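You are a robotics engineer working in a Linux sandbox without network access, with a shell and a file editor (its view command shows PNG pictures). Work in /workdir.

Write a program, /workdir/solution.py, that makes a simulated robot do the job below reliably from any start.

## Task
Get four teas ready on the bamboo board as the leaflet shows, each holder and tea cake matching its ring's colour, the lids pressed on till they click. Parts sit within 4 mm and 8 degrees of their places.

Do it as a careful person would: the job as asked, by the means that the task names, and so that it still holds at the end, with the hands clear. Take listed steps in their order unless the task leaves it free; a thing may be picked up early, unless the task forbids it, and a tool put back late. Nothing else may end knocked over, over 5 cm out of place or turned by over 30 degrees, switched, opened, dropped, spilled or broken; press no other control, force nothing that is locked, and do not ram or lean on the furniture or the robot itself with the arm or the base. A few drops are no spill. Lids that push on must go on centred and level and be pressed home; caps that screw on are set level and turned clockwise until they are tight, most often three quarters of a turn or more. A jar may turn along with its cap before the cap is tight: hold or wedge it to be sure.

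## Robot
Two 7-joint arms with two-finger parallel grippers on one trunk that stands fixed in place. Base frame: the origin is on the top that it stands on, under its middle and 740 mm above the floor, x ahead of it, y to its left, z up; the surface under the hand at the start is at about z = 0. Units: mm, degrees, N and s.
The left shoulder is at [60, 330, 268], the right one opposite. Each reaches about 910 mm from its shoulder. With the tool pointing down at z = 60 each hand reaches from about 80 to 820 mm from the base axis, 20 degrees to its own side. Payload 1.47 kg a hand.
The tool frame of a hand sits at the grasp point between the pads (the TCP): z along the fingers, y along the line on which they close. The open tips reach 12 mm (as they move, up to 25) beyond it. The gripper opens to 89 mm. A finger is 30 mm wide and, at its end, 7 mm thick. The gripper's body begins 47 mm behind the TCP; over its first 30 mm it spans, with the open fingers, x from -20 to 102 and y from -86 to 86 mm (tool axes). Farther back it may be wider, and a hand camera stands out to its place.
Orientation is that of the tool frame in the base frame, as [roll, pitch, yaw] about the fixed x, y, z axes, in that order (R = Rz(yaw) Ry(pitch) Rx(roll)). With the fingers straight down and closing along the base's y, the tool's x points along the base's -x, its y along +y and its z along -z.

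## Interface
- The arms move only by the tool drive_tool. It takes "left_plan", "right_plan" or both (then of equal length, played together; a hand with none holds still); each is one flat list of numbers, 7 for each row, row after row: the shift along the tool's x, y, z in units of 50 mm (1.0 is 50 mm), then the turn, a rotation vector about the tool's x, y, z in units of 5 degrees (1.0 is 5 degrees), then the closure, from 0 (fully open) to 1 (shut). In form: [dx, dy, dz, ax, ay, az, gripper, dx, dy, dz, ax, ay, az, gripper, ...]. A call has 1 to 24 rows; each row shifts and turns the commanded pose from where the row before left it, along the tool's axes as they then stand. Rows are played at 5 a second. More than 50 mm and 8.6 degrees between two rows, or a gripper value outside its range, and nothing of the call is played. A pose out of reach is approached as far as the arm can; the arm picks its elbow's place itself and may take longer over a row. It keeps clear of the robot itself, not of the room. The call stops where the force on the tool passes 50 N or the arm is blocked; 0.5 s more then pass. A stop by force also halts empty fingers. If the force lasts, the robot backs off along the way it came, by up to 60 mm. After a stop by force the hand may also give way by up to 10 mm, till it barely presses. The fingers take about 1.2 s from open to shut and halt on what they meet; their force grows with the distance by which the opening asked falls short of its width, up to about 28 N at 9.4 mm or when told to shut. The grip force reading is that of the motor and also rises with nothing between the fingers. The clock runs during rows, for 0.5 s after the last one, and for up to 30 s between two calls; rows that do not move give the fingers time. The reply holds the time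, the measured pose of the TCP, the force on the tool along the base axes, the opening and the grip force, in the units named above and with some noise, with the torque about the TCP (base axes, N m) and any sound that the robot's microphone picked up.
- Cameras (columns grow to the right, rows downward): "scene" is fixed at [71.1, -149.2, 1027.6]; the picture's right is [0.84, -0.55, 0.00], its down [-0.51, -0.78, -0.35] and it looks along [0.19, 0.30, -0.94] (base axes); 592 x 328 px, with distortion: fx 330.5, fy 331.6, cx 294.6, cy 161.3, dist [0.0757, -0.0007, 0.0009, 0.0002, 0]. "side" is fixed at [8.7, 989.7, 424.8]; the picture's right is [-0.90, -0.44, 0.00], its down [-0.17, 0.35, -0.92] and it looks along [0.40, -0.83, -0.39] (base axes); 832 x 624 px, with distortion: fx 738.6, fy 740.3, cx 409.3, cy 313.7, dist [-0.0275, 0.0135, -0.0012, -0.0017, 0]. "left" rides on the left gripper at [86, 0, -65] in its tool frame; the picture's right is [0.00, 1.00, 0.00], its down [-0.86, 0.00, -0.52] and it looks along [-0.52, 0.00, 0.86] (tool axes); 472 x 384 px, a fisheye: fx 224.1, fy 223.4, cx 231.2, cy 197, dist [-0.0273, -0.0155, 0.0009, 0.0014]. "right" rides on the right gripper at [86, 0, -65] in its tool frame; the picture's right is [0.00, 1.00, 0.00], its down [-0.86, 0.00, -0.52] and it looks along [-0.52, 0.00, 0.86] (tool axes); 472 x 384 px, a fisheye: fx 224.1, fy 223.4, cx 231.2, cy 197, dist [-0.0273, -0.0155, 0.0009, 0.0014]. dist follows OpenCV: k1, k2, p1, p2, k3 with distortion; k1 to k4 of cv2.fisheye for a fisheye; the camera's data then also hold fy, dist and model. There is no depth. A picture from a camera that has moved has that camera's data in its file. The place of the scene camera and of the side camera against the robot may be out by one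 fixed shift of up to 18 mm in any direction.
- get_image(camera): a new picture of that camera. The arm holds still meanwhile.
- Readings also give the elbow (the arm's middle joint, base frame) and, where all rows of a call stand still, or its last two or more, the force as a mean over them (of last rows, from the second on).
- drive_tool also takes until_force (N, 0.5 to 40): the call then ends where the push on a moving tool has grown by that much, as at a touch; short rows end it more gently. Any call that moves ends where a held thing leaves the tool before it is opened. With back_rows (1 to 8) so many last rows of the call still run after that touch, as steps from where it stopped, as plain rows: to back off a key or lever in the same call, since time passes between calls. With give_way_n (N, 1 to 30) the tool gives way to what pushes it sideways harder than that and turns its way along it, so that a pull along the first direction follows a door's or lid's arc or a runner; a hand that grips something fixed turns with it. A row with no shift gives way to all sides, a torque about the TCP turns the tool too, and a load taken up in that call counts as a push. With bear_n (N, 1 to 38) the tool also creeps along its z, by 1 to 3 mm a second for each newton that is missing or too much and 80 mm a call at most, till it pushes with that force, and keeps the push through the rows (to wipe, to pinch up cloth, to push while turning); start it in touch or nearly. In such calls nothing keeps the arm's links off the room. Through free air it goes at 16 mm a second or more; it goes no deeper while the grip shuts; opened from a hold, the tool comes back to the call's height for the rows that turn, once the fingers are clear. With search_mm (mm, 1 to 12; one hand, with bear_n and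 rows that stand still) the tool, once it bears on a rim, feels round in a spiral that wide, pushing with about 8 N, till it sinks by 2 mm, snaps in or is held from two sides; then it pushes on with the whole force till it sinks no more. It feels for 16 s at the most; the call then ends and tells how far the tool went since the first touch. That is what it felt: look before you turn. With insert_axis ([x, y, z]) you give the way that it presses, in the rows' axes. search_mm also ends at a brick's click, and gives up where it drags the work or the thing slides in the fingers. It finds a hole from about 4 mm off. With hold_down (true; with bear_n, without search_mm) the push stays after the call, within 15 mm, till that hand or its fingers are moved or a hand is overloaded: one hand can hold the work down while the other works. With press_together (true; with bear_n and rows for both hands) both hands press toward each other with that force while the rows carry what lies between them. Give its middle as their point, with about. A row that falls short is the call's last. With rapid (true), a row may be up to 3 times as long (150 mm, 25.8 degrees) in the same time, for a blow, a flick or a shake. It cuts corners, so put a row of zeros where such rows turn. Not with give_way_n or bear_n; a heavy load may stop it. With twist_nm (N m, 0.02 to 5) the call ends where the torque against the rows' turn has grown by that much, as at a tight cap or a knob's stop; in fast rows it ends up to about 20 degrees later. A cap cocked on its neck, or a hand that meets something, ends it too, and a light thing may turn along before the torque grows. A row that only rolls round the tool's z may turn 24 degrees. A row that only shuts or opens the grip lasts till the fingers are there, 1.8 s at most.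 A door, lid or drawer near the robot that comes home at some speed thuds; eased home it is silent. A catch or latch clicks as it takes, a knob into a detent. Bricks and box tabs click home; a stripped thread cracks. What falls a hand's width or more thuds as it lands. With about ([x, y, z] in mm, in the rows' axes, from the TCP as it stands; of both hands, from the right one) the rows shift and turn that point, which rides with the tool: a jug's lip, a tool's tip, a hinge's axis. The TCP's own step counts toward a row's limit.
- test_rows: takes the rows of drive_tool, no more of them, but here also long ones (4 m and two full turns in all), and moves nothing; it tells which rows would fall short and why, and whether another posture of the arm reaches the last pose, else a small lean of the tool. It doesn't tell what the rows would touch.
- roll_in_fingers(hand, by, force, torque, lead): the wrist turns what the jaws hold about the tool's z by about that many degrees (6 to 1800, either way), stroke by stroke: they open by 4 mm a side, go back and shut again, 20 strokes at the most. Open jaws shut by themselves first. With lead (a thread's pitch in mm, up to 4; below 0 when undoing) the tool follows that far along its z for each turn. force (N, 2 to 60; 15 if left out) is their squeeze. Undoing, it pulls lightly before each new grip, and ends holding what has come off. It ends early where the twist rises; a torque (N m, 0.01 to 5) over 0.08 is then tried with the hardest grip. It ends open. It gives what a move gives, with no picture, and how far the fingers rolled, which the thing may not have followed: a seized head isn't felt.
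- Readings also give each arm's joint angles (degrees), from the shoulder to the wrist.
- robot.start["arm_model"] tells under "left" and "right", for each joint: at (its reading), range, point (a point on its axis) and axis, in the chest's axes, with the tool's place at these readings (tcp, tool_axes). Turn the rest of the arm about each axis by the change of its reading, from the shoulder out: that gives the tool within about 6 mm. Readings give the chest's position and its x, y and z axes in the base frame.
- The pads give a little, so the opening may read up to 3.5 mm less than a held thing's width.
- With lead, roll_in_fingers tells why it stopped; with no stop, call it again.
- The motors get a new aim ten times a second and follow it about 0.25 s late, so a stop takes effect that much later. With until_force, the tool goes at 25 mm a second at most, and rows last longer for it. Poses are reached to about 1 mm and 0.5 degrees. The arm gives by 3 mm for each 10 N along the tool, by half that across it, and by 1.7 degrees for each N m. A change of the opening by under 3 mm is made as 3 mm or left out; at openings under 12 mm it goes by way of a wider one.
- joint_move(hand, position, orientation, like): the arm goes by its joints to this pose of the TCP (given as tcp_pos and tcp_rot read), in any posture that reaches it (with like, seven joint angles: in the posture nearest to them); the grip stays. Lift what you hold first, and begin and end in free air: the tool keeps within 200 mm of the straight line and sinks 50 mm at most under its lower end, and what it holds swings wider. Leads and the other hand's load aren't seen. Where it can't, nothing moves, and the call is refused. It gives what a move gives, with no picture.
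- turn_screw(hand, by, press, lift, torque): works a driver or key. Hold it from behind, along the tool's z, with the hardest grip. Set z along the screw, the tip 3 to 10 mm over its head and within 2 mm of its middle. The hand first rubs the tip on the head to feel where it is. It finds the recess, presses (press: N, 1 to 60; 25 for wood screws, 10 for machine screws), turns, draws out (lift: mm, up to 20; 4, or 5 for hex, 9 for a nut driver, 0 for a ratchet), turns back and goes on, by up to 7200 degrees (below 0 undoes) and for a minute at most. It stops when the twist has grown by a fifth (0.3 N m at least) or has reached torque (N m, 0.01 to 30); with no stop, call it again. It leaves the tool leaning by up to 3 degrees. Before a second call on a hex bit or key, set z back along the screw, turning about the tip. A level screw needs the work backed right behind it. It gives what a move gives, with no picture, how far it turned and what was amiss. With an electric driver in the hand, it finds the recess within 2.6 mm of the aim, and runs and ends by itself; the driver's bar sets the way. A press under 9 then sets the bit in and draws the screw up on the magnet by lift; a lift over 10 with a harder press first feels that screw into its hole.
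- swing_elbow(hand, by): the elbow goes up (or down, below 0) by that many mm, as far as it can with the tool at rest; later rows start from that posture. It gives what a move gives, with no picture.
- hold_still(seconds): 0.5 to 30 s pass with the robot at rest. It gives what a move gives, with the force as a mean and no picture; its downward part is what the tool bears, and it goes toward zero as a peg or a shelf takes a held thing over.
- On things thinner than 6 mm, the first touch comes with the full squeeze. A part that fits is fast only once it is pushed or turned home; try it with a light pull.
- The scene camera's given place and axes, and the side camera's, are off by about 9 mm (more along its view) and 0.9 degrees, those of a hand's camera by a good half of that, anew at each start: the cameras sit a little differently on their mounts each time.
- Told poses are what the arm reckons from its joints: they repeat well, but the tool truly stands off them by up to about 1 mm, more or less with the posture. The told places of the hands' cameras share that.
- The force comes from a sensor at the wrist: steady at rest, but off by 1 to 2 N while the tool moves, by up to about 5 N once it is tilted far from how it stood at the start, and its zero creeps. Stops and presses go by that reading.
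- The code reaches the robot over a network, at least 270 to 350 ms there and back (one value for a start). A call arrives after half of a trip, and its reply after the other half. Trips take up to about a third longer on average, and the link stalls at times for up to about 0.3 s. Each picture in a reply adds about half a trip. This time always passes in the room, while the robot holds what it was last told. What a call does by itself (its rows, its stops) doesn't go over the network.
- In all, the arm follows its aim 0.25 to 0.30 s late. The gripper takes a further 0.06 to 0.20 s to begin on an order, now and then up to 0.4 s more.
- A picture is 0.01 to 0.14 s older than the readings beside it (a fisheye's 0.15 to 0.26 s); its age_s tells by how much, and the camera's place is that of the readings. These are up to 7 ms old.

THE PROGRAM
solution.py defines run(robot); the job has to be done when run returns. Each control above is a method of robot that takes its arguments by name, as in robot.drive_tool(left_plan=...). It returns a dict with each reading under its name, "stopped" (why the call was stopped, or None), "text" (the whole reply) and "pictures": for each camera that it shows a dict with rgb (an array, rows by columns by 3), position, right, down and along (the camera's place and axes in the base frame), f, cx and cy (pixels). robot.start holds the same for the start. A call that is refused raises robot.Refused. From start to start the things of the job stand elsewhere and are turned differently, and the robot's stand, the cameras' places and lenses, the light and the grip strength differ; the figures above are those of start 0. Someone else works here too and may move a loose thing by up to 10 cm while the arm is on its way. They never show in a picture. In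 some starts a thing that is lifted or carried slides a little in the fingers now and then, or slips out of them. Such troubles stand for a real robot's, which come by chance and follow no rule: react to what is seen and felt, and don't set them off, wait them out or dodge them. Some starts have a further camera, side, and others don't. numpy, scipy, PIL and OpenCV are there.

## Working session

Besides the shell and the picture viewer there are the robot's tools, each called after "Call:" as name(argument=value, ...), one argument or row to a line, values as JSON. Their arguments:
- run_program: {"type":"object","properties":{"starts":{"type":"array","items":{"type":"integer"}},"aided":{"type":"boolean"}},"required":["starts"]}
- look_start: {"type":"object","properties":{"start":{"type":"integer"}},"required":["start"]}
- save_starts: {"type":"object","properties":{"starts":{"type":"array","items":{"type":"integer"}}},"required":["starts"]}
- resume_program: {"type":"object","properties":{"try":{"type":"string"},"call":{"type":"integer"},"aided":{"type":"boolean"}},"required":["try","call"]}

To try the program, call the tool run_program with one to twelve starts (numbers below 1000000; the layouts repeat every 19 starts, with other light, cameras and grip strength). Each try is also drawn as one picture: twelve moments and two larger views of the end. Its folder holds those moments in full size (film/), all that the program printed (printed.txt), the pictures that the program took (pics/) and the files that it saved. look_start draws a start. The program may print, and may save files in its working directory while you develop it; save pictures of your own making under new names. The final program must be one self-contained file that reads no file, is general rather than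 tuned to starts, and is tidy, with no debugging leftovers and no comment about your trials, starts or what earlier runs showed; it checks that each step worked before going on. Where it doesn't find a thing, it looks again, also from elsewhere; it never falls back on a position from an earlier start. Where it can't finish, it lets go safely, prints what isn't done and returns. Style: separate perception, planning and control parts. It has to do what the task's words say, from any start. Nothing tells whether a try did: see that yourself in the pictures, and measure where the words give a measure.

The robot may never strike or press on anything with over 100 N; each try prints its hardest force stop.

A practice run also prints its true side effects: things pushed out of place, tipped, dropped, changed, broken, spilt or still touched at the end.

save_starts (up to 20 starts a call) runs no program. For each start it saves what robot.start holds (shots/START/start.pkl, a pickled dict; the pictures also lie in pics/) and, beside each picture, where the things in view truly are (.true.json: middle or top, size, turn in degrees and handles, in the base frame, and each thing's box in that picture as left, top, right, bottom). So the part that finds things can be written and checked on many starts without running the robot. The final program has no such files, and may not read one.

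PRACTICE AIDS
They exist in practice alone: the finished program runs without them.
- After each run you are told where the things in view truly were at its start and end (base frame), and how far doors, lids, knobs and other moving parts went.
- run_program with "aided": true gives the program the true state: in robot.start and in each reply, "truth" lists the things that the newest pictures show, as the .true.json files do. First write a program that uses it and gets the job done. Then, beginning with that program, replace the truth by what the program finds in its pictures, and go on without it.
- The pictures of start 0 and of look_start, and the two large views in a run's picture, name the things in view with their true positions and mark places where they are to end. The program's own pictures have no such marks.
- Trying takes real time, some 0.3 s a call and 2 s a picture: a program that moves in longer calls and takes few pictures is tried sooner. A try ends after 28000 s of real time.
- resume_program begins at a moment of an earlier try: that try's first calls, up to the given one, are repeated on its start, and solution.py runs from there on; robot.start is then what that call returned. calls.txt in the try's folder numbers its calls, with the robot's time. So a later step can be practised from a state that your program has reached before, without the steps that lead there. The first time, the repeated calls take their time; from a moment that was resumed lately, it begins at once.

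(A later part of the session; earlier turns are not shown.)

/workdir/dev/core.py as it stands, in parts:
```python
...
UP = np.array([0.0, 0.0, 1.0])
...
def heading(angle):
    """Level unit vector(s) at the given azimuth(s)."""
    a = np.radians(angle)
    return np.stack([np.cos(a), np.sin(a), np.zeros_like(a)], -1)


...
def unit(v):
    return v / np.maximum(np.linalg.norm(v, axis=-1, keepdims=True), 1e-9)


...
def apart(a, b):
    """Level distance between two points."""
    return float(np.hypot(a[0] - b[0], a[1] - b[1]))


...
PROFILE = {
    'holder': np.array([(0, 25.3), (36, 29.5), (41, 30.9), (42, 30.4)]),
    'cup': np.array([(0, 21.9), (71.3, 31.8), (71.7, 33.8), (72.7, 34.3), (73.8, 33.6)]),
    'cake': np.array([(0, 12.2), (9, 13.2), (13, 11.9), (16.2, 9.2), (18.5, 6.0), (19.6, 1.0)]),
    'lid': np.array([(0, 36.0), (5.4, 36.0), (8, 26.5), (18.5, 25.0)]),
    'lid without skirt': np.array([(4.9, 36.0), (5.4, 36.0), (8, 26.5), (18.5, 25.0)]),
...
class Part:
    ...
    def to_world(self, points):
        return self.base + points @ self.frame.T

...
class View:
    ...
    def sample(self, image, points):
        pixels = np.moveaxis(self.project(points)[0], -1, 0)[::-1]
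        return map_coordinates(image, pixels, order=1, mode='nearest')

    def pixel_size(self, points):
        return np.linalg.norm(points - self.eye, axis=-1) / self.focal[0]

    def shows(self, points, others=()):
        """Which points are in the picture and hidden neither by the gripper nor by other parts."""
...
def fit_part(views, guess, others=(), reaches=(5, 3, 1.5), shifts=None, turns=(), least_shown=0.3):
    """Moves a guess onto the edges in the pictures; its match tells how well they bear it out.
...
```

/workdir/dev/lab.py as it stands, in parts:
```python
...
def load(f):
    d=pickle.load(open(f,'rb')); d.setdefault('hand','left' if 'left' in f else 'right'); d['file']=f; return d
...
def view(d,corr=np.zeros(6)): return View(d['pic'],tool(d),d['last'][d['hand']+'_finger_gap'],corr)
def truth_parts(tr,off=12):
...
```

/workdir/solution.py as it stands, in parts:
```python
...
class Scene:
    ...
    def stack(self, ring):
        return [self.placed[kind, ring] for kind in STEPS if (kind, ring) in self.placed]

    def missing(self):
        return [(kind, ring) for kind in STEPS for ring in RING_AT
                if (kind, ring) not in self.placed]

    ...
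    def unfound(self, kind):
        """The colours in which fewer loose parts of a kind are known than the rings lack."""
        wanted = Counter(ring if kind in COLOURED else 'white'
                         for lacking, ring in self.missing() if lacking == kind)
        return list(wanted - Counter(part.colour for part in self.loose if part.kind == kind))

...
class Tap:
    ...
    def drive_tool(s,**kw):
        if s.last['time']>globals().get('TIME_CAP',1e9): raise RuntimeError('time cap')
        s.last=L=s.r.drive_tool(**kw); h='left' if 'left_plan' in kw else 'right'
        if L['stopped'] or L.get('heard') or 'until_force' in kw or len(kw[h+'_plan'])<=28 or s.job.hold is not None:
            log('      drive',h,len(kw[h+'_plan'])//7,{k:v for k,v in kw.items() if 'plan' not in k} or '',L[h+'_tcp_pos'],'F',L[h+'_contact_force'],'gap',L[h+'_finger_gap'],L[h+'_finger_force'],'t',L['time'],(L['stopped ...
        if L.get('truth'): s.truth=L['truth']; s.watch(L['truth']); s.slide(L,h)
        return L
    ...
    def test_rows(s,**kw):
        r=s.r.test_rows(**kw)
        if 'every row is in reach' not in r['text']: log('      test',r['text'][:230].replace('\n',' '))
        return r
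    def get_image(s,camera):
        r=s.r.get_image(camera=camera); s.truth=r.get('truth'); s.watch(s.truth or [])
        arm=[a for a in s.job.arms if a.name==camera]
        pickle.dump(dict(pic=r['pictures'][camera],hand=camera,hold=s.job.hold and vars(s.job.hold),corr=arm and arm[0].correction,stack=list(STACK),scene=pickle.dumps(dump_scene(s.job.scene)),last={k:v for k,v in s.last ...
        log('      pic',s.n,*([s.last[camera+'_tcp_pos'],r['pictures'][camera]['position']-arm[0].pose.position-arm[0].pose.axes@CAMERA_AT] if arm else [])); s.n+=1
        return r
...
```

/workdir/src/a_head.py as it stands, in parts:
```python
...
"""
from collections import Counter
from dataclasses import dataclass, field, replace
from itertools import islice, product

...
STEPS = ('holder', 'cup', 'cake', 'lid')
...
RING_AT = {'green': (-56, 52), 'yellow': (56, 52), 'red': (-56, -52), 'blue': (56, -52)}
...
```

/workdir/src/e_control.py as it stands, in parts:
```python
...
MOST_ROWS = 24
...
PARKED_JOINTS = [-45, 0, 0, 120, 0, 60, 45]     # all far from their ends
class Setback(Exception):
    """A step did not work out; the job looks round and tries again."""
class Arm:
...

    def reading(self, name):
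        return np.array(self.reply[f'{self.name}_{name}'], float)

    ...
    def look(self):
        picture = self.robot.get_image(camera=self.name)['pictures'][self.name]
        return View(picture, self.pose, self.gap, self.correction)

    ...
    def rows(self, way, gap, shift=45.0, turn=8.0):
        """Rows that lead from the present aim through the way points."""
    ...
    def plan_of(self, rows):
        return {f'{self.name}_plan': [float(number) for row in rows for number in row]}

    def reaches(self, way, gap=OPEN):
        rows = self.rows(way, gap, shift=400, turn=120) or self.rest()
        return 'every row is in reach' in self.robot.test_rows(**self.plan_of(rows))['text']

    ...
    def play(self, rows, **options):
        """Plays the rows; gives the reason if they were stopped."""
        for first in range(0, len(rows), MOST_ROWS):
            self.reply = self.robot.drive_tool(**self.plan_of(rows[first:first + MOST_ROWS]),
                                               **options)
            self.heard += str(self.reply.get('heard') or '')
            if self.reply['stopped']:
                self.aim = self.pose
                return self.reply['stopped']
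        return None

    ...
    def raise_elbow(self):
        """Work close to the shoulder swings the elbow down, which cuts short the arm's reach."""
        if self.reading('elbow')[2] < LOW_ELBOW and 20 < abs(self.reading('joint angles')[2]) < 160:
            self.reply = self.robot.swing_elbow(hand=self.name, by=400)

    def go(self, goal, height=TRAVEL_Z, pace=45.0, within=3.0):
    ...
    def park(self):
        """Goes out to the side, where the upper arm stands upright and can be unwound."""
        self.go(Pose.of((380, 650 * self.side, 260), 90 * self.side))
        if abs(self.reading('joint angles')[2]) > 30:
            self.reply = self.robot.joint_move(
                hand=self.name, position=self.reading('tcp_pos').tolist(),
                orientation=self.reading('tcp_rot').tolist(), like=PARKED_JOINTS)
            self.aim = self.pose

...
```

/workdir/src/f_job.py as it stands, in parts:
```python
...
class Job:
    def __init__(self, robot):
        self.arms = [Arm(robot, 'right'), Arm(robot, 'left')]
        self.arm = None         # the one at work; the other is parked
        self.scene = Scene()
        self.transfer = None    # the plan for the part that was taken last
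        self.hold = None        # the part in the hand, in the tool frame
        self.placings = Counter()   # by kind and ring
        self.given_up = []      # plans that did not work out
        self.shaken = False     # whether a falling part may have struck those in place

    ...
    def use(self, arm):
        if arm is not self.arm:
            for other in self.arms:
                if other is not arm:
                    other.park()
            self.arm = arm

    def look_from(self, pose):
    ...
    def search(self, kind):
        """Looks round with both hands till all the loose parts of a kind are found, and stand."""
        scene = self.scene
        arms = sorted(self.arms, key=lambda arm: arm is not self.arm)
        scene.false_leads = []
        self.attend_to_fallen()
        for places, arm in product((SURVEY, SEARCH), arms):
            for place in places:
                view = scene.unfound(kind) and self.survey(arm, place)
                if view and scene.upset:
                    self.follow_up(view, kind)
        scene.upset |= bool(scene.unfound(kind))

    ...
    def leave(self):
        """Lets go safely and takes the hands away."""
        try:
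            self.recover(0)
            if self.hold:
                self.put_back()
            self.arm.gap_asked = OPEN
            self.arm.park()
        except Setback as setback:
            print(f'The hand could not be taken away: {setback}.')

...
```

View /tmp/m.png

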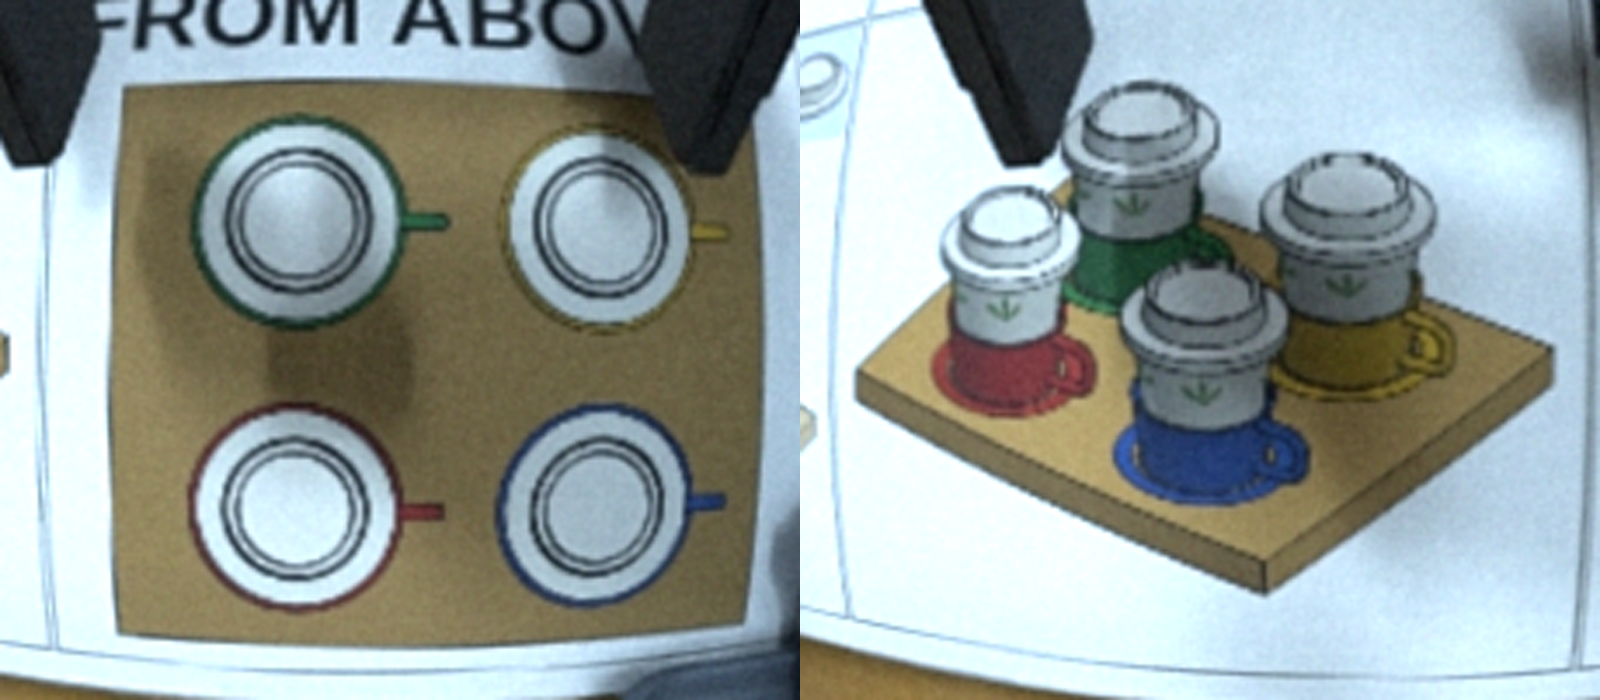

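```bash
cd /workdir && cat > dev/t45.py <<'EOF'
# unwrap the wall of the loose cups, in the cup's true frame
from lab import *
from multiprocessing import Pool
az=np.arange(0,360,1.0); zs=np.arange(72,0,-0.5)
rad=np.interp(zs,*PROFILE['cup'].T)
LOC=heading(az)[None]*rad[:,None,None]+zs[:,None,None]*UP
def one(run):
    S={}
    for f in sorted(glob.glob(run+'/v*.pkl'))[:70]:
        d=load(f)
        if not d['truth'] or not d['corr'].any(): continue
        v=view(d,d['corr']); T=truth_parts(d['truth'])
        for t in T:
            if t.kind!='cup' or t.base[2]>6 or t.true_tilt>0 or np.linalg.norm(t.middle-v.eye)>260: continue
            others=[p for p in T if p is not t and apart(p.base,t.base)<200]
            p=fit_part([v],t,others)
            if p.match<0.6: continue
            P=p.to_world(LOC); n=heading(az)@p.frame.T-0.14*UP
            c=(unit(v.eye-P)*n[None]).sum(-1)
            w=np.clip(c-0.25,0,1)**2*v.shows(P)/v.pixel_size(P)**2
            rgb=d['pic']['rgb'].astype(np.float32)
            g=v.sample(rgb.mean(2),P); g=g/(cv2.GaussianBlur(g,(0,0),14)+5)
            k=(round(t.base[1]/50))
            a=S.setdefault(k,[0,0]); a[0]=a[0]+g*w; a[1]=a[1]+w
    return S
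with Pool(2) as p: R=p.map(one,sorted(glob.glob('runs/033*')))
tot=[sum(a[i] for S in R for a in S.values()) for i in (0,1)]
ims=[tot[0]/(tot[1]+1e-6)]+[a[0]/(a[1]+1e-6) for a in list(R[0].values())[:3]]
np.save('/tmp/print.npy',ims[0])
im=np.vstack([np.clip((i-0.6)*500,0,255) for i in ims]).astype('uint8')
cv2.imwrite('/tmp/m.png',cv2.resize(im,None,fx=4,fy=2.2,interpolation=cv2.INTER_CUBIC))
EOF
time python3 dev/t45.py
```

```text
real	0m30.751s
user	0m57.567s
sys	0m0.843s
```

View /tmp/m.png

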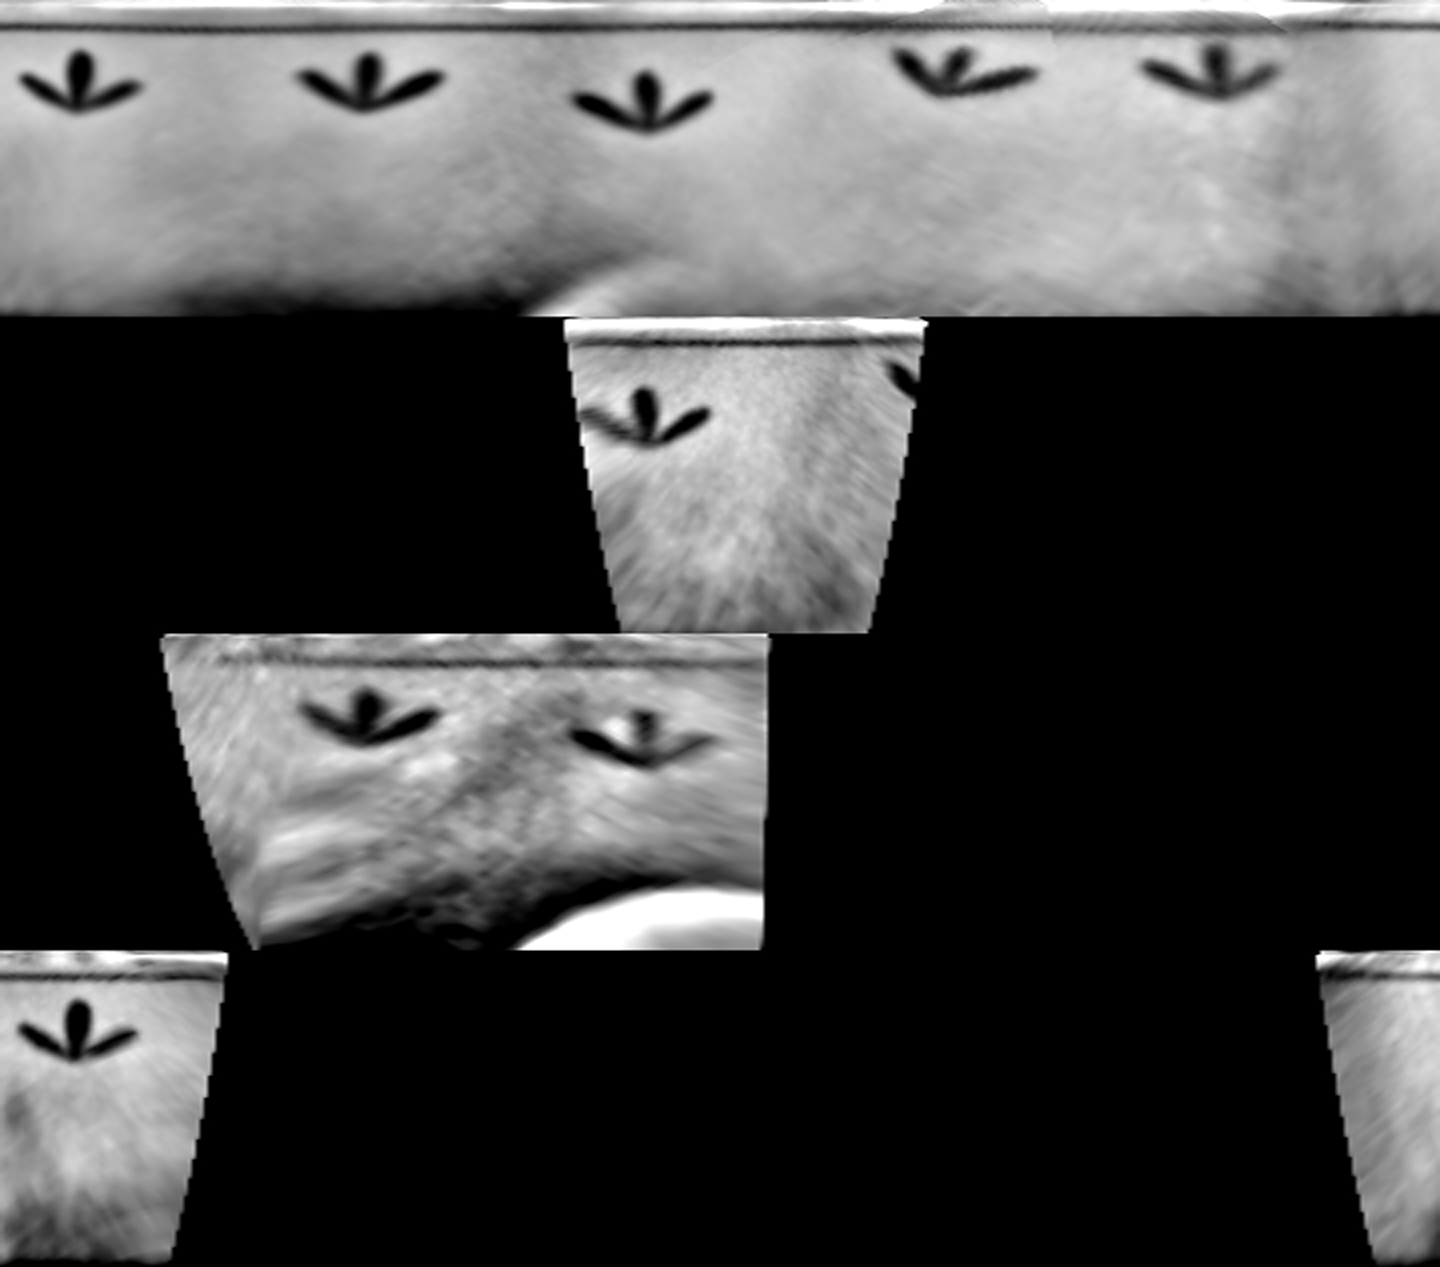

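```bash
cd /workdir && python3 - <<'EOF'
def sub(path,pairs):
    s=open(path).read()
    for a,b in pairs:
        assert s.count(a)==1,(a,s.count(a)); s=s.replace(a,b)
    open(path,'w').write(s)
sub('src/a_head.py',[("from collections import Counter\n","from collections import Counter\nfrom contextlib import suppress\n")])
sub('src/e_control.py',[
('''    def reading(self, name):''','''    def call(self, control, **arguments):
        try:
            return getattr(self.robot, control)(**arguments)
        except self.robot.Refused as refusal:
            raise Setback(f'{control} was refused: {refusal}') from refusal

    def reading(self, name):'''),
("self.robot.get_image(camera=self.name)","self.call('get_image', camera=self.name)"),
("self.robot.test_rows(**self.plan_of(rows))['text']","self.call('test_rows', **self.plan_of(rows))['text']"),
('''            self.reply = self.robot.drive_tool(**self.plan_of(rows[first:first + MOST_ROWS]),
                                               **options)
''','''            plan = self.plan_of(rows[first:first + MOST_ROWS])
            self.reply = self.call('drive_tool', **plan, **options)
'''),
('''            self.reply = self.robot.swing_elbow(hand=self.name, by=400)
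''','''            with suppress(Setback):     # the arm can go on as it is
                self.reply = self.call('swing_elbow', hand=self.name, by=400)
'''),
('''            self.reply = self.robot.joint_move(
                hand=self.name, position=self.reading('tcp_pos').tolist(),
                orientation=self.reading('tcp_rot').tolist(), like=PARKED_JOINTS)
''','''            with suppress(Setback):     # the arm can go on as it is
                self.reply = self.call('joint_move', hand=self.name, like=PARKED_JOINTS,
                                       position=self.reading('tcp_pos').tolist(),
                                       orientation=self.reading('tcp_rot').tolist())
'''),
])
sub('src/f_job.py',[
("        self.arm = None         # the one at work; the other is parked\n","        self.arm = self.arms[1]     # the one at work; it is parked before the other moves\n"),
('''            for other in self.arms:
                if other is not arm:
                    other.park()
            self.arm = arm
''','''            self.arm.park()
            self.arm = arm
'''),
('''        scene = self.scene
        for kind, ring in scene.missing():
            if (kind == part.kind and part.colour in (ring, 'white')
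                    and part.colour in scene.unfound(kind)):
''','''        scene, kind = self.scene, part.kind
        for ring in RING_AT:
            if (len(scene.stack(ring)) == STEPS.index(kind) and part.colour in (ring, 'white')
                    and part.colour in scene.unfound(kind)):
'''),
])
EOF
python3 dev/build.py; awk 'length>100' solution.py; python3 -c "
import ast,sys
s=open('solution.py').read(); t=ast.parse(s)
import re,collections
names=[n.name for n in ast.walk(t) if isinstance(n,(ast.FunctionDef,ast.ClassDef))]+[x.id for n in t.body if isinstance(n,ast.Assign) for tg in n.targets for x in ast.walk(tg) if isinstance(x,ast.Name)]+[a.asname or a.name for n in t.body if isinstance(n,(ast.Import,ast.ImportFrom)) for a in n.names]
print([n for n in names if len(re.findall(r'\b'+n+r'\b',s))<2])
"; wc -l solution.py; tail -8 solution.py; grep -n -i -E "open\(|pickle|truth|debug|start [0-9]" solution.py; cp -r src dev/src_run035
```

```text
['run', '__str__']
2029 solution.py
            print('All four teas are ready.')


def run(robot):
    job = Job(robot)
    job.work()
    job.leave()
    job.report()
```

Call:
run_program(
  starts=[1001,1002,1003,1004,1005,1006,1007,1008,1009,1010,1011,1012],
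)

```text
start 1001: the program ran to its end; ended at 1145 s after 630 calls; force stops 0; side effects: none; picture: runs/035_start1001/film.png
truly, at the start (base frame, mm): bamboo cup board middle [280.0, 37.0, 9.0], turned -92.0 degrees; blue cup holder middle [191.0, 417.0, 25.0], turned 8.0 degrees; white guest cup middle [433.0, 419.0, 41.0], turned -129.0 degrees; blue tea cake middle [374.0, -257.0, 14.0], turned 1.0 degrees; green cup holder middle [215.0, 273.0, 25.0], turned -101.0 degrees; white guest cup middle [436.0, 269.0, 41.0], turned -49.0 degrees; green tea cake middle [294.0, -259.0, 14.0], turned 1.0 degrees; yellow cup holder middle [224.0, -181.0, 25.0], turned 76.0 degrees; white guest cup middle [445.0, -181.0, 41.0], turned -129.0 degrees; yellow tea cake middle [282.0, 341.0, 14.0], turned 1.0 degrees; red cup holder middle [227.0, -340.0, 25.0], turned -74.0 degrees; white guest cup middle [448.0, -331.0, 41.0], turned -49.0 degrees; red tea cake middle [362.0, 343.0, 14.0], turned 1.0 degrees; white cup lid middle [320.0, 430.0, 13.0], turned 1.0 degrees; white cup lid middle [324.0, 254.0, 13.0], turned 1.0 degrees; white cup lid middle [332.0, -170.0, 13.0], turned 1.0 degrees
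truly, at the end (base frame, mm): bamboo cup board middle [280.0, 37.0, 9.0], turned -92.0 degrees; blue cup holder middle [225.0, -30.0, 29.0], turned -92.0 degrees; white guest cup middle [230.0, 94.0, 49.0], turned 162.0 degrees; blue tea cake middle [226.0, -19.0, 28.0], turned 54.0 degrees; green cup holder middle [333.0, 80.0, 29.0], turned -92.0 degrees; white guest cup middle [334.0, 91.0, 49.0], turned -89.0 degrees; green tea cake middle [335.0, 92.0, 28.0], turned 37.0 degrees; yellow cup holder middle [328.0, -32.0, 29.0], turned -93.0 degrees; white guest cup middle [330.0, -20.0, 49.0], turned -110.0 degrees; yellow tea cake middle [330.0, -20.0, 28.0], turned -53.0 degrees; red cup holder middle [229.0, 83.0, 29.0], turned -92.0 degrees; white guest cup middle [226.0, -18.0, 49.0], turned 22.0 degrees; red tea cake middle [229.0, 94.0, 28.0], turned -54.0 degrees; white cup lid middle [230.0, 94.0, 91.0], turned -69.0 degrees; white cup lid middle [334.0, 91.0, 91.0], turned -109.0 degrees; white cup lid middle [330.0, -20.0, 91.0], turned 101.0 degrees
Setback: the green holder is not where it was.
All four teas are ready.

start 1002: the program ran to its end; ended at 1198 s after 636 calls; force stops 0; side effects: none; picture: runs/035_start1002/film.png
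truly, at the start (base frame, mm): bamboo cup board middle [295.0, 40.0, 9.0], turned -90.0 degrees; blue cup holder middle [231.0, 412.0, 25.0], turned 75.0 degrees; white guest cup middle [452.0, 407.0, 41.0], turned -130.0 degrees; blue tea cake middle [378.0, -268.0, 14.0], turned 0.0 degrees; green cup holder middle [236.0, 220.0, 25.0], turned -5.0 degrees; white guest cup middle [451.0, 257.0, 41.0], turned -50.0 degrees; green tea cake middle [298.0, -268.0, 14.0], turned 0.0 degrees; yellow cup holder middle [230.0, -188.0, 25.0], turned 75.0 degrees; white guest cup middle [451.0, -193.0, 41.0], turned -130.0 degrees; yellow tea cake middle [299.0, 332.0, 14.0], turned 0.0 degrees; red cup holder middle [229.0, -347.0, 25.0], turned -75.0 degrees; white guest cup middle [450.0, -343.0, 41.0], turned -50.0 degrees; red tea cake middle [379.0, 332.0, 14.0], turned 0.0 degrees; white cup lid middle [340.0, 420.0, 13.0], turned 0.0 degrees; white cup lid middle [339.0, 244.0, 13.0], turned 0.0 degrees; white cup lid middle [339.0, -180.0, 13.0], turned 0.0 degrees
truly, at the end (base frame, mm): bamboo cup board middle [295.0, 40.0, 9.0], turned -90.0 degrees; blue cup holder middle [243.0, -28.0, 29.0], turned -90.0 degrees; white guest cup middle [243.0, 95.0, 49.0], turned 161.0 degrees; blue tea cake middle [243.0, -16.0, 28.0], turned 51.0 degrees; green cup holder middle [347.0, 84.0, 29.0], turned -90.0 degrees; white guest cup middle [347.0, 95.0, 49.0], turned -70.0 degrees; green tea cake middle [346.0, 95.0, 28.0], turned 57.0 degrees; yellow cup holder middle [347.0, -30.0, 29.0], turned -92.0 degrees; white guest cup middle [347.0, -17.0, 49.0], turned -99.0 degrees; yellow tea cake middle [347.0, -17.0, 28.0], turned -50.0 degrees; red cup holder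 middle [243.0, 84.0, 29.0], turned -90.0 degrees; white guest cup middle [244.0, -15.0, 49.0], turned 30.0 degrees; red tea cake middle [242.0, 96.0, 28.0], turned -50.0 degrees; white cup lid middle [243.0, 95.0, 91.0], turned -70.0 degrees; white cup lid middle [347.0, 95.0, 91.0], turned -110.0 degrees; white cup lid middle [347.0, -17.0, 91.0], turned 100.0 degrees
All four teas are ready.

start 1003: the program ran to its end; ended at 1222 s after 653 calls; force stops 0; side effects: none; picture: runs/035_start1003/film.png
truly, at the start (base frame, mm): bamboo cup board middle [295.0, 40.0, 9.0], turned -90.0 degrees; blue cup holder middle [229.0, 290.0, 25.0], turned -1.0 degrees; white guest cup middle [452.0, 415.0, 41.0], turned -130.0 degrees; blue tea cake middle [380.0, -260.0, 14.0], turned 0.0 degrees; green cup holder middle [124.0, 159.0, 21.0], turned 170.0 degrees; white guest cup middle [452.0, 265.0, 41.0], turned -50.0 degrees; green tea cake middle [300.0, -260.0, 14.0], turned 0.0 degrees; yellow cup holder middle [231.0, -180.0, 25.0], turned 75.0 degrees; white guest cup middle [452.0, -185.0, 41.0], turned -130.0 degrees; yellow tea cake middle [300.0, 340.0, 14.0], turned 0.0 degrees; red cup holder middle [231.0, -340.0, 25.0], turned -75.0 degrees; white guest cup middle [452.0, -335.0, 41.0], turned -50.0 degrees; red tea cake middle [380.0, 340.0, 14.0], turned 0.0 degrees; white cup lid middle [340.0, 428.0, 13.0], turned 0.0 degrees; white cup lid middle [340.0, 252.0, 13.0], turned 0.0 degrees; white cup lid middle [340.0, -172.0, 13.0], turned 0.0 degrees
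truly, at the end (base frame, mm): bamboo cup board middle [295.0, 40.0, 9.0], turned -90.0 degrees; blue cup holder middle [241.0, -28.0, 29.0], turned -90.0 degrees; white guest cup middle [241.0, 95.0, 49.0], turned 162.0 degrees; blue tea cake middle [242.0, -16.0, 28.0], turned 53.0 degrees; green cup holder middle [346.0, 85.0, 29.0], turned -91.0 degrees; white guest cup middle [346.0, 96.0, 49.0], turned -79.0 degrees; green tea cake middle [345.0, 97.0, 28.0], turned 28.0 degrees; yellow cup holder middle [347.0, -29.0, 29.0], turned -91.0 degrees; white guest cup middle [346.0, -15.0, 49.0], turned -102.0 degrees; yellow tea cake middle [346.0, -17.0, 28.0], turned -48.0 degrees; red cup holder middle [242.0, 84.0, 29.0], turned -90.0 degrees; white guest cup middle [243.0, -16.0, 49.0], turned 29.0 degrees; red tea cake middle [240.0, 95.0, 28.0], turned -50.0 degrees; white cup lid middle [241.0, 95.0, 91.0], turned -70.0 degrees; white cup lid middle [346.0, 96.0, 91.0], turned -110.0 degrees; white cup lid middle [346.0, -15.0, 91.0], turned 100.0 degrees
All four teas are ready.

start 1004: the program ran to its end; ended at 1166 s after 590 calls; force stops 0; side effects: none; picture: runs/035_start1004/film.png
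truly, at the start (base frame, mm): bamboo cup board middle [265.0, 35.0, 9.0], turned -89.0 degrees; blue cup holder middle [203.0, 364.0, 25.0], turned 10.0 degrees; white guest cup middle [435.0, 413.0, 41.0], turned -129.0 degrees; blue tea cake middle [375.0, -263.0, 14.0], turned 1.0 degrees; green cup holder middle [195.0, 246.0, 25.0], turned 148.0 degrees; white guest cup middle [438.0, 263.0, 41.0], turned -49.0 degrees; green tea cake middle [295.0, -264.0, 14.0], turned 1.0 degrees; yellow cup holder middle [225.0, -186.0, 25.0], turned 76.0 degrees; white guest cup middle [446.0, -187.0, 41.0], turned -129.0 degrees; yellow tea cake middle [285.0, 336.0, 14.0], turned 1.0 degrees; red cup holder middle [227.0, -345.0, 25.0], turned -74.0 degrees; white guest cup middle [448.0, -337.0, 41.0], turned -49.0 degrees; red tea cake middle [365.0, 337.0, 14.0], turned 1.0 degrees; white cup lid middle [323.0, 424.0, 13.0], turned 1.0 degrees; white cup lid middle [326.0, 248.0, 13.0], turned 1.0 degrees; white cup lid middle [333.0, -176.0, 13.0], turned 1.0 degrees
truly, at the end (base frame, mm): bamboo cup board middle [265.0, 35.0, 9.0], turned -89.0 degrees; blue cup holder middle [212.0, -34.0, 29.0], turned -90.0 degrees; white guest cup middle [211.0, 91.0, 49.0], turned 160.0 degrees; blue tea cake middle [212.0, -23.0, 28.0], turned 56.0 degrees; green cup holder middle [315.0, 79.0, 29.0], turned -88.0 degrees; white guest cup middle [315.0, 91.0, 49.0], turned -80.0 degrees; green tea cake middle [316.0, 90.0, 28.0], turned 37.0 degrees; yellow cup holder middle [317.0, -32.0, 29.0], turned -91.0 degrees; white guest cup middle [318.0, -20.0, 49.0], turned -99.0 degrees; yellow tea cake middle [317.0, -20.0, 28.0], turned -54.0 degrees; red cup holder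 middle [211.0, 80.0, 29.0], turned -89.0 degrees; white guest cup middle [213.0, -23.0, 49.0], turned 23.0 degrees; red tea cake middle [210.0, 90.0, 28.0], turned -69.0 degrees; white cup lid middle [211.0, 91.0, 91.0], turned -69.0 degrees; white cup lid middle [315.0, 91.0, 91.0], turned -109.0 degrees; white cup lid middle [318.0, -20.0, 91.0], turned 101.0 degrees
All four teas are ready.

start 1005: the program ran to its end; ended at 1144 s after 606 calls; force stops 0; side effects: none; picture: runs/035_start1005/film.png
truly, at the start (base frame, mm): bamboo cup board middle [270.0, -18.0, 9.0], turned -92.0 degrees; blue cup holder middle [195.0, 339.0, 25.0], turned 93.0 degrees; white guest cup middle [452.0, 365.0, 41.0], turned -130.0 degrees; blue tea cake middle [380.0, -310.0, 14.0], turned 0.0 degrees; green cup holder middle [195.0, 208.0, 25.0], turned 142.0 degrees; white guest cup middle [452.0, 215.0, 41.0], turned -50.0 degrees; green tea cake middle [300.0, -310.0, 14.0], turned 0.0 degrees; yellow cup holder middle [231.0, -230.0, 25.0], turned 75.0 degrees; white guest cup middle [452.0, -235.0, 41.0], turned -130.0 degrees; yellow tea cake middle [300.0, 290.0, 14.0], turned 0.0 degrees; red cup holder middle [231.0, -390.0, 25.0], turned -75.0 degrees; white guest cup middle [452.0, -385.0, 41.0], turned -50.0 degrees; red tea cake middle [380.0, 290.0, 14.0], turned 0.0 degrees; white cup lid middle [340.0, 378.0, 13.0], turned 0.0 degrees; white cup lid middle [340.0, 202.0, 13.0], turned 0.0 degrees; white cup lid middle [340.0, -222.0, 13.0], turned 0.0 degrees
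truly, at the end (base frame, mm): bamboo cup board middle [270.0, -18.0, 9.0], turned -92.0 degrees; blue cup holder middle [216.0, -86.0, 29.0], turned -93.0 degrees; white guest cup middle [219.0, 40.0, 49.0], turned 158.0 degrees; blue tea cake middle [215.0, -74.0, 28.0], turned 60.0 degrees; green cup holder middle [322.0, 24.0, 29.0], turned -91.0 degrees; white guest cup middle [323.0, 36.0, 49.0], turned -79.0 degrees; green tea cake middle [323.0, 36.0, 28.0], turned 52.0 degrees; yellow cup holder middle [318.0, -89.0, 29.0], turned -93.0 degrees; white guest cup middle [319.0, -76.0, 49.0], turned -105.0 degrees; yellow tea cake middle [318.0, -76.0, 28.0], turned -53.0 degrees; red cup holder middle [218.0, 29.0, 29.0], turned -91.0 degrees; white guest cup middle [217.0, -73.0, 49.0], turned 13.0 degrees; red tea cake middle [218.0, 39.0, 28.0], turned -53.0 degrees; white cup lid middle [219.0, 40.0, 91.0], turned -60.0 degrees; white cup lid middle [323.0, 36.0, 91.0], turned -110.0 degrees; white cup lid middle [319.0, -76.0, 91.0], turned 110.0 degrees
All four teas are ready.

start 1006: the program ran to its end; ended at 1099 s after 601 calls; force stops 0; side effects: none; picture: runs/035_start1006/film.png
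truly, at the start (base frame, mm): bamboo cup board middle [291.0, 140.0, 9.0], turned -92.0 degrees; blue cup holder middle [226.0, 553.0, 25.0], turned 145.0 degrees; white guest cup middle [452.0, 515.0, 41.0], turned -130.0 degrees; blue tea cake middle [380.0, -160.0, 14.0], turned 0.0 degrees; green cup holder middle [191.0, 374.0, 25.0], turned -138.0 degrees; white guest cup middle [452.0, 365.0, 41.0], turned -50.0 degrees; green tea cake middle [300.0, -160.0, 14.0], turned 0.0 degrees; yellow cup holder middle [231.0, -80.0, 25.0], turned 75.0 degrees; white guest cup middle [452.0, -85.0, 41.0], turned -130.0 degrees; yellow tea cake middle [300.0, 440.0, 14.0], turned 0.0 degrees; red cup holder middle [231.0, -240.0, 25.0], turned -75.0 degrees; white guest cup middle [452.0, -235.0, 41.0], turned -50.0 degrees; red tea cake middle [380.0, 440.0, 14.0], turned 0.0 degrees; white cup lid middle [340.0, 528.0, 13.0], turned 0.0 degrees; white cup lid middle [340.0, 352.0, 13.0], turned 0.0 degrees; white cup lid middle [340.0, -72.0, 13.0], turned 0.0 degrees
truly, at the end (base frame, mm): bamboo cup board middle [291.0, 140.0, 9.0], turned -92.0 degrees; blue cup holder middle [237.0, 74.0, 29.0], turned -92.0 degrees; white guest cup middle [240.0, 199.0, 49.0], turned 172.0 degrees; blue tea cake middle [238.0, 86.0, 28.0], turned 51.0 degrees; green cup holder middle [343.0, 182.0, 29.0], turned -92.0 degrees; white guest cup middle [345.0, 194.0, 49.0], turned -80.0 degrees; green tea cake middle [345.0, 194.0, 28.0], turned 1.0 degrees; yellow cup holder middle [339.0, 70.0, 29.0], turned -94.0 degrees; white guest cup middle [341.0, 82.0, 49.0], turned -110.0 degrees; yellow tea cake middle [340.0, 82.0, 28.0], turned -73.0 degrees; red cup holder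 middle [239.0, 187.0, 29.0], turned -92.0 degrees; white guest cup middle [238.0, 87.0, 49.0], turned -1.0 degrees; red tea cake middle [240.0, 198.0, 28.0], turned -122.0 degrees; white cup lid middle [240.0, 199.0, 91.0], turned -130.0 degrees; white cup lid middle [345.0, 194.0, 91.0], turned -120.0 degrees; white cup lid middle [341.0, 82.0, 91.0], turned 90.0 degrees
Setback: the red holder is not where it was.
All four teas are ready.

start 1007: the program ran to its end; ended at 1098 s after 603 calls; force stops 0; side effects: none; picture: runs/035_start1007/film.png
truly, at the start (base frame, mm): bamboo cup board middle [259.0, 141.0, 9.0], turned -89.0 degrees; blue cup holder middle [143.0, 529.0, 21.0], turned 36.0 degrees; white guest cup middle [452.0, 515.0, 41.0], turned -130.0 degrees; blue tea cake middle [380.0, -160.0, 14.0], turned 0.0 degrees; green cup holder middle [187.0, 348.0, 25.0], turned -149.0 degrees; white guest cup middle [452.0, 365.0, 41.0], turned -50.0 degrees; green tea cake middle [300.0, -160.0, 14.0], turned 0.0 degrees; yellow cup holder middle [231.0, -80.0, 25.0], turned 75.0 degrees; white guest cup middle [452.0, -85.0, 41.0], turned -130.0 degrees; yellow tea cake middle [300.0, 440.0, 14.0], turned 0.0 degrees; red cup holder middle [231.0, -240.0, 25.0], turned -75.0 degrees; white guest cup middle [452.0, -235.0, 41.0], turned -50.0 degrees; red tea cake middle [380.0, 440.0, 14.0], turned 0.0 degrees; white cup lid middle [340.0, 528.0, 13.0], turned 0.0 degrees; white cup lid middle [340.0, 352.0, 13.0], turned 0.0 degrees; white cup lid middle [340.0, -72.0, 13.0], turned 0.0 degrees
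truly, at the end (base frame, mm): bamboo cup board middle [259.0, 141.0, 9.0], turned -89.0 degrees; blue cup holder middle [206.0, 71.0, 29.0], turned -91.0 degrees; white guest cup middle [207.0, 196.0, 49.0], turned -169.0 degrees; blue tea cake middle [207.0, 83.0, 28.0], turned 53.0 degrees; green cup holder middle [309.0, 186.0, 29.0], turned -93.0 degrees; white guest cup middle [310.0, 198.0, 49.0], turned -80.0 degrees; green tea cake middle [310.0, 199.0, 28.0], turned 18.0 degrees; yellow cup holder middle [311.0, 73.0, 29.0], turned -90.0 degrees; white guest cup middle [313.0, 84.0, 49.0], turned -108.0 degrees; yellow tea cake middle [312.0, 85.0, 28.0], turned -74.0 degrees; red cup holder middle [206.0, 185.0, 29.0], turned -88.0 degrees; white guest cup middle [207.0, 83.0, 49.0], turned -3.0 degrees; red tea cake middle [206.0, 195.0, 28.0], turned 1.0 degrees; white cup lid middle [207.0, 196.0, 91.0], turned -10.0 degrees; white cup lid middle [310.0, 198.0, 91.0], turned -120.0 degrees; white cup lid middle [313.0, 84.0, 91.0], turned 90.0 degrees
All four teas are ready.

start 1008: the program ran to its end; ended at 1163 s after 616 calls; force stops 0; side effects: none; picture: runs/035_start1008/film.png
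truly, at the start (base frame, mm): bamboo cup board middle [272.0, 39.0, 9.0], turned -94.0 degrees; blue cup holder middle [196.0, 397.0, 25.0], turned 121.0 degrees; white guest cup middle [452.0, 415.0, 41.0], turned -130.0 degrees; blue tea cake middle [380.0, -260.0, 14.0], turned 0.0 degrees; green cup holder middle [231.0, 260.0, 25.0], turned -75.0 degrees; white guest cup middle [452.0, 265.0, 41.0], turned -50.0 degrees; green tea cake middle [300.0, -260.0, 14.0], turned 0.0 degrees; yellow cup holder middle [231.0, -180.0, 25.0], turned 75.0 degrees; white guest cup middle [452.0, -185.0, 41.0], turned -130.0 degrees; yellow tea cake middle [300.0, 340.0, 14.0], turned 0.0 degrees; red cup holder middle [231.0, -340.0, 25.0], turned -75.0 degrees; white guest cup middle [452.0, -335.0, 41.0], turned -50.0 degrees; red tea cake middle [380.0, 340.0, 14.0], turned 0.0 degrees; white cup lid middle [340.0, 428.0, 13.0], turned 0.0 degrees; white cup lid middle [340.0, 252.0, 13.0], turned 0.0 degrees; white cup lid middle [340.0, -172.0, 13.0], turned 0.0 degrees
truly, at the end (base frame, mm): bamboo cup board middle [272.0, 39.0, 9.0], turned -94.0 degrees; blue cup holder middle [215.0, -25.0, 29.0], turned -91.0 degrees; white guest cup middle [224.0, 100.0, 49.0], turned 160.0 degrees; blue tea cake middle [214.0, -13.0, 28.0], turned 51.0 degrees; green cup holder middle [327.0, 80.0, 29.0], turned -96.0 degrees; white guest cup middle [328.0, 91.0, 49.0], turned -80.0 degrees; green tea cake middle [328.0, 91.0, 28.0], turned 29.0 degrees; yellow cup holder middle [317.0, -33.0, 29.0], turned -95.0 degrees; white guest cup middle [320.0, -21.0, 49.0], turned -100.0 degrees; yellow tea cake middle [319.0, -20.0, 28.0], turned -50.0 degrees; red cup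 holder middle [224.0, 88.0, 29.0], turned -94.0 degrees; white guest cup middle [215.0, -13.0, 49.0], turned 18.0 degrees; red tea cake middle [223.0, 100.0, 28.0], turned -50.0 degrees; white cup lid middle [224.0, 100.0, 91.0], turned -70.0 degrees; white cup lid middle [328.0, 91.0, 91.0], turned -110.0 degrees; white cup lid middle [320.0, -21.0, 91.0], turned 100.0 degrees
Setback: the white lid is not where it was.
All four teas are ready.

start 1009: the program ran to its end; ended at 1197 s after 615 calls; force stops 0; side effects: none; picture: runs/035_start1009/film.png
truly, at the start (base frame, mm): bamboo cup board middle [295.0, 40.0, 9.0], turned -90.0 degrees; blue cup holder middle [107.0, 144.0, 21.0], turned 136.0 degrees; white guest cup middle [452.0, 415.0, 41.0], turned -130.0 degrees; blue tea cake middle [380.0, -260.0, 14.0], turned 0.0 degrees; green cup holder middle [224.0, 365.0, 25.0], turned 97.0 degrees; white guest cup middle [452.0, 265.0, 41.0], turned -50.0 degrees; green tea cake middle [300.0, -260.0, 14.0], turned 0.0 degrees; yellow cup holder middle [231.0, -180.0, 25.0], turned 75.0 degrees; white guest cup middle [452.0, -185.0, 41.0], turned -130.0 degrees; yellow tea cake middle [300.0, 340.0, 14.0], turned 0.0 degrees; red cup holder middle [231.0, -340.0, 25.0], turned -75.0 degrees; white guest cup middle [452.0, -335.0, 41.0], turned -50.0 degrees; red tea cake middle [380.0, 340.0, 14.0], turned 0.0 degrees; white cup lid middle [340.0, 428.0, 13.0], turned 0.0 degrees; white cup lid middle [340.0, 252.0, 13.0], turned 0.0 degrees; white cup lid middle [340.0, -172.0, 13.0], turned 0.0 degrees
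truly, at the end (base frame, mm): bamboo cup board middle [295.0, 40.0, 9.0], turned -90.0 degrees; blue cup holder middle [242.0, -28.0, 29.0], turned -90.0 degrees; white guest cup middle [242.0, 97.0, 49.0], turned 162.0 degrees; blue tea cake middle [243.0, -17.0, 28.0], turned 53.0 degrees; green cup holder middle [346.0, 84.0, 29.0], turned -89.0 degrees; white guest cup middle [347.0, 96.0, 49.0], turned -78.0 degrees; green tea cake middle [347.0, 97.0, 28.0], turned 26.0 degrees; yellow cup holder middle [345.0, -28.0, 29.0], turned -91.0 degrees; white guest cup middle [347.0, -16.0, 49.0], turned -99.0 degrees; yellow tea cake middle [346.0, -16.0, 28.0], turned -48.0 degrees; red cup holder middle [243.0, 86.0, 29.0], turned -90.0 degrees; white guest cup middle [242.0, -16.0, 49.0], turned 11.0 degrees; red tea cake middle [241.0, 96.0, 28.0], turned -50.0 degrees; white cup lid middle [242.0, 97.0, 91.0], turned -70.0 degrees; white cup lid middle [347.0, 96.0, 91.0], turned -110.0 degrees; white cup lid middle [347.0, -16.0, 91.0], turned 100.0 degrees
Setback: the blue holder is not where it was.
All four teas are ready.

start 1010: the program ran to its end; ended at 1126 s after 613 calls; force stops 0; side effects: none; picture: runs/035_start1010/film.png
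truly, at the start (base frame, mm): bamboo cup board middle [295.0, -10.0, 9.0], turned -90.0 degrees; blue cup holder middle [212.0, 363.0, 25.0], turned 119.0 degrees; white guest cup middle [452.0, 365.0, 41.0], turned -130.0 degrees; blue tea cake middle [380.0, -310.0, 14.0], turned 0.0 degrees; green cup holder middle [231.0, 210.0, 25.0], turned -75.0 degrees; white guest cup middle [452.0, 215.0, 41.0], turned -50.0 degrees; green tea cake middle [300.0, -310.0, 14.0], turned 0.0 degrees; yellow cup holder middle [231.0, -230.0, 25.0], turned 75.0 degrees; white guest cup middle [452.0, -235.0, 41.0], turned -130.0 degrees; yellow tea cake middle [300.0, 290.0, 14.0], turned 0.0 degrees; red cup holder middle [231.0, -390.0, 25.0], turned -75.0 degrees; white guest cup middle [452.0, -385.0, 41.0], turned -50.0 degrees; red tea cake middle [380.0, 290.0, 14.0], turned 0.0 degrees; white cup lid middle [340.0, 378.0, 13.0], turned 0.0 degrees; white cup lid middle [340.0, 202.0, 13.0], turned 0.0 degrees; white cup lid middle [340.0, -222.0, 13.0], turned 0.0 degrees
truly, at the end (base frame, mm): bamboo cup board middle [295.0, -10.0, 9.0], turned -90.0 degrees; blue cup holder middle [242.0, -79.0, 29.0], turned -91.0 degrees; white guest cup middle [242.0, 46.0, 49.0], turned 171.0 degrees; blue tea cake middle [242.0, -66.0, 28.0], turned 60.0 degrees; green cup holder middle [346.0, 34.0, 29.0], turned -90.0 degrees; white guest cup middle [348.0, 45.0, 49.0], turned -81.0 degrees; green tea cake middle [347.0, 45.0, 28.0], turned 50.0 degrees; yellow cup holder middle [346.0, -79.0, 29.0], turned -91.0 degrees; white guest cup middle [348.0, -67.0, 49.0], turned -102.0 degrees; yellow tea cake middle [347.0, -66.0, 28.0], turned -43.0 degrees; red cup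 holder middle [242.0, 35.0, 29.0], turned -90.0 degrees; white guest cup middle [243.0, -67.0, 49.0], turned 2.0 degrees; red tea cake middle [242.0, 47.0, 28.0], turned -62.0 degrees; white cup lid middle [242.0, 46.0, 91.0], turned -60.0 degrees; white cup lid middle [348.0, 45.0, 91.0], turned -110.0 degrees; white cup lid middle [348.0, -67.0, 91.0], turned 110.0 degrees
Setback: the white cup is not where it was.
All four teas are ready.

start 1011: the program ran to its end; ended at 1135 s after 600 calls; force stops 0; side effects: none; picture: runs/035_start1011/film.png
truly, at the start (base frame, mm): bamboo cup board middle [295.0, 90.0, 9.0], turned -90.0 degrees; blue cup holder middle [224.0, 492.0, 25.0], turned 116.0 degrees; white guest cup middle [452.0, 465.0, 41.0], turned -130.0 degrees; blue tea cake middle [380.0, -210.0, 14.0], turned 0.0 degrees; green cup holder middle [231.0, 310.0, 25.0], turned -75.0 degrees; white guest cup middle [452.0, 315.0, 41.0], turned -50.0 degrees; green tea cake middle [300.0, -210.0, 14.0], turned 0.0 degrees; yellow cup holder middle [231.0, -130.0, 25.0], turned 75.0 degrees; white guest cup middle [452.0, -135.0, 41.0], turned -130.0 degrees; yellow tea cake middle [300.0, 390.0, 14.0], turned 0.0 degrees; red cup holder middle [231.0, -290.0, 25.0], turned -75.0 degrees; white guest cup middle [452.0, -285.0, 41.0], turned -50.0 degrees; red tea cake middle [380.0, 390.0, 14.0], turned 0.0 degrees; white cup lid middle [340.0, 478.0, 13.0], turned 0.0 degrees; white cup lid middle [340.0, 302.0, 13.0], turned 0.0 degrees; white cup lid middle [340.0, -122.0, 13.0], turned 0.0 degrees
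truly, at the end (base frame, mm): bamboo cup board middle [295.0, 90.0, 9.0], turned -90.0 degrees; blue cup holder middle [242.0, 21.0, 29.0], turned -88.0 degrees; white guest cup middle [243.0, 147.0, 49.0], turned 168.0 degrees; blue tea cake middle [242.0, 34.0, 28.0], turned 25.0 degrees; green cup holder middle [346.0, 135.0, 29.0], turned -90.0 degrees; white guest cup middle [347.0, 146.0, 49.0], turned -79.0 degrees; green tea cake middle [347.0, 145.0, 28.0], turned 44.0 degrees; yellow cup holder middle [345.0, 22.0, 29.0], turned -91.0 degrees; white guest cup middle [347.0, 34.0, 49.0], turned -102.0 degrees; yellow tea cake middle [346.0, 34.0, 28.0], turned -57.0 degrees; red cup holder middle [242.0, 135.0, 29.0], turned -89.0 degrees; white guest cup middle [242.0, 33.0, 49.0], turned 9.0 degrees; red tea cake middle [242.0, 147.0, 28.0], turned -27.0 degrees; white cup lid middle [243.0, 147.0, 91.0], turned -89.0 degrees; white cup lid middle [347.0, 146.0, 91.0], turned -120.0 degrees; white cup lid middle [347.0, 34.0, 91.0], turned 89.0 degrees
All four teas are ready.

start 1012: the program ran to its end; ended at 1250 s after 658 calls; force stops 0; side effects: none; picture: runs/035_start1012/film.png
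truly, at the start (base frame, mm): bamboo cup board middle [292.0, 39.0, 9.0], turned -87.0 degrees; blue cup holder middle [231.0, 420.0, 25.0], turned 75.0 degrees; white guest cup middle [452.0, 415.0, 41.0], turned -130.0 degrees; blue tea cake middle [380.0, -260.0, 14.0], turned 0.0 degrees; green cup holder middle [36.0, 177.0, 21.0], turned -118.0 degrees; white guest cup middle [452.0, 265.0, 41.0], turned -50.0 degrees; green tea cake middle [300.0, -260.0, 14.0], turned 0.0 degrees; yellow cup holder middle [231.0, -180.0, 25.0], turned 75.0 degrees; white guest cup middle [452.0, -185.0, 41.0], turned -130.0 degrees; yellow tea cake middle [300.0, 340.0, 14.0], turned 0.0 degrees; red cup holder middle [231.0, -340.0, 25.0], turned -75.0 degrees; white guest cup middle [452.0, -335.0, 41.0], turned -50.0 degrees; red tea cake middle [380.0, 340.0, 14.0], turned 0.0 degrees; white cup lid middle [340.0, 428.0, 13.0], turned 0.0 degrees; white cup lid middle [340.0, 252.0, 13.0], turned 0.0 degrees; white cup lid middle [340.0, -172.0, 13.0], turned 0.0 degrees
truly, at the end (base frame, mm): bamboo cup board middle [292.0, 39.0, 9.0], turned -87.0 degrees; blue cup holder middle [244.0, -33.0, 29.0], turned -86.0 degrees; white guest cup middle [236.0, 92.0, 49.0], turned 157.0 degrees; blue tea cake middle [243.0, -22.0, 28.0], turned 52.0 degrees; green cup holder middle [340.0, 86.0, 29.0], turned -86.0 degrees; white guest cup middle [340.0, 99.0, 49.0], turned -80.0 degrees; green tea cake middle [340.0, 99.0, 28.0], turned 32.0 degrees; yellow cup holder middle [348.0, -27.0, 29.0], turned -87.0 degrees; white guest cup middle [348.0, -14.0, 49.0], turned -99.0 degrees; yellow tea cake middle [347.0, -15.0, 28.0], turned -48.0 degrees; red cup holder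 middle [236.0, 80.0, 29.0], turned -89.0 degrees; white guest cup middle [244.0, -22.0, 49.0], turned 1.0 degrees; red tea cake middle [234.0, 93.0, 28.0], turned -54.0 degrees; white cup lid middle [236.0, 92.0, 91.0], turned -60.0 degrees; white cup lid middle [340.0, 99.0, 91.0], turned -110.0 degrees; white cup lid middle [348.0, -14.0, 91.0], turned 100.0 degrees
Setback: the white cup is not where it was.
All four teas are ready.
```

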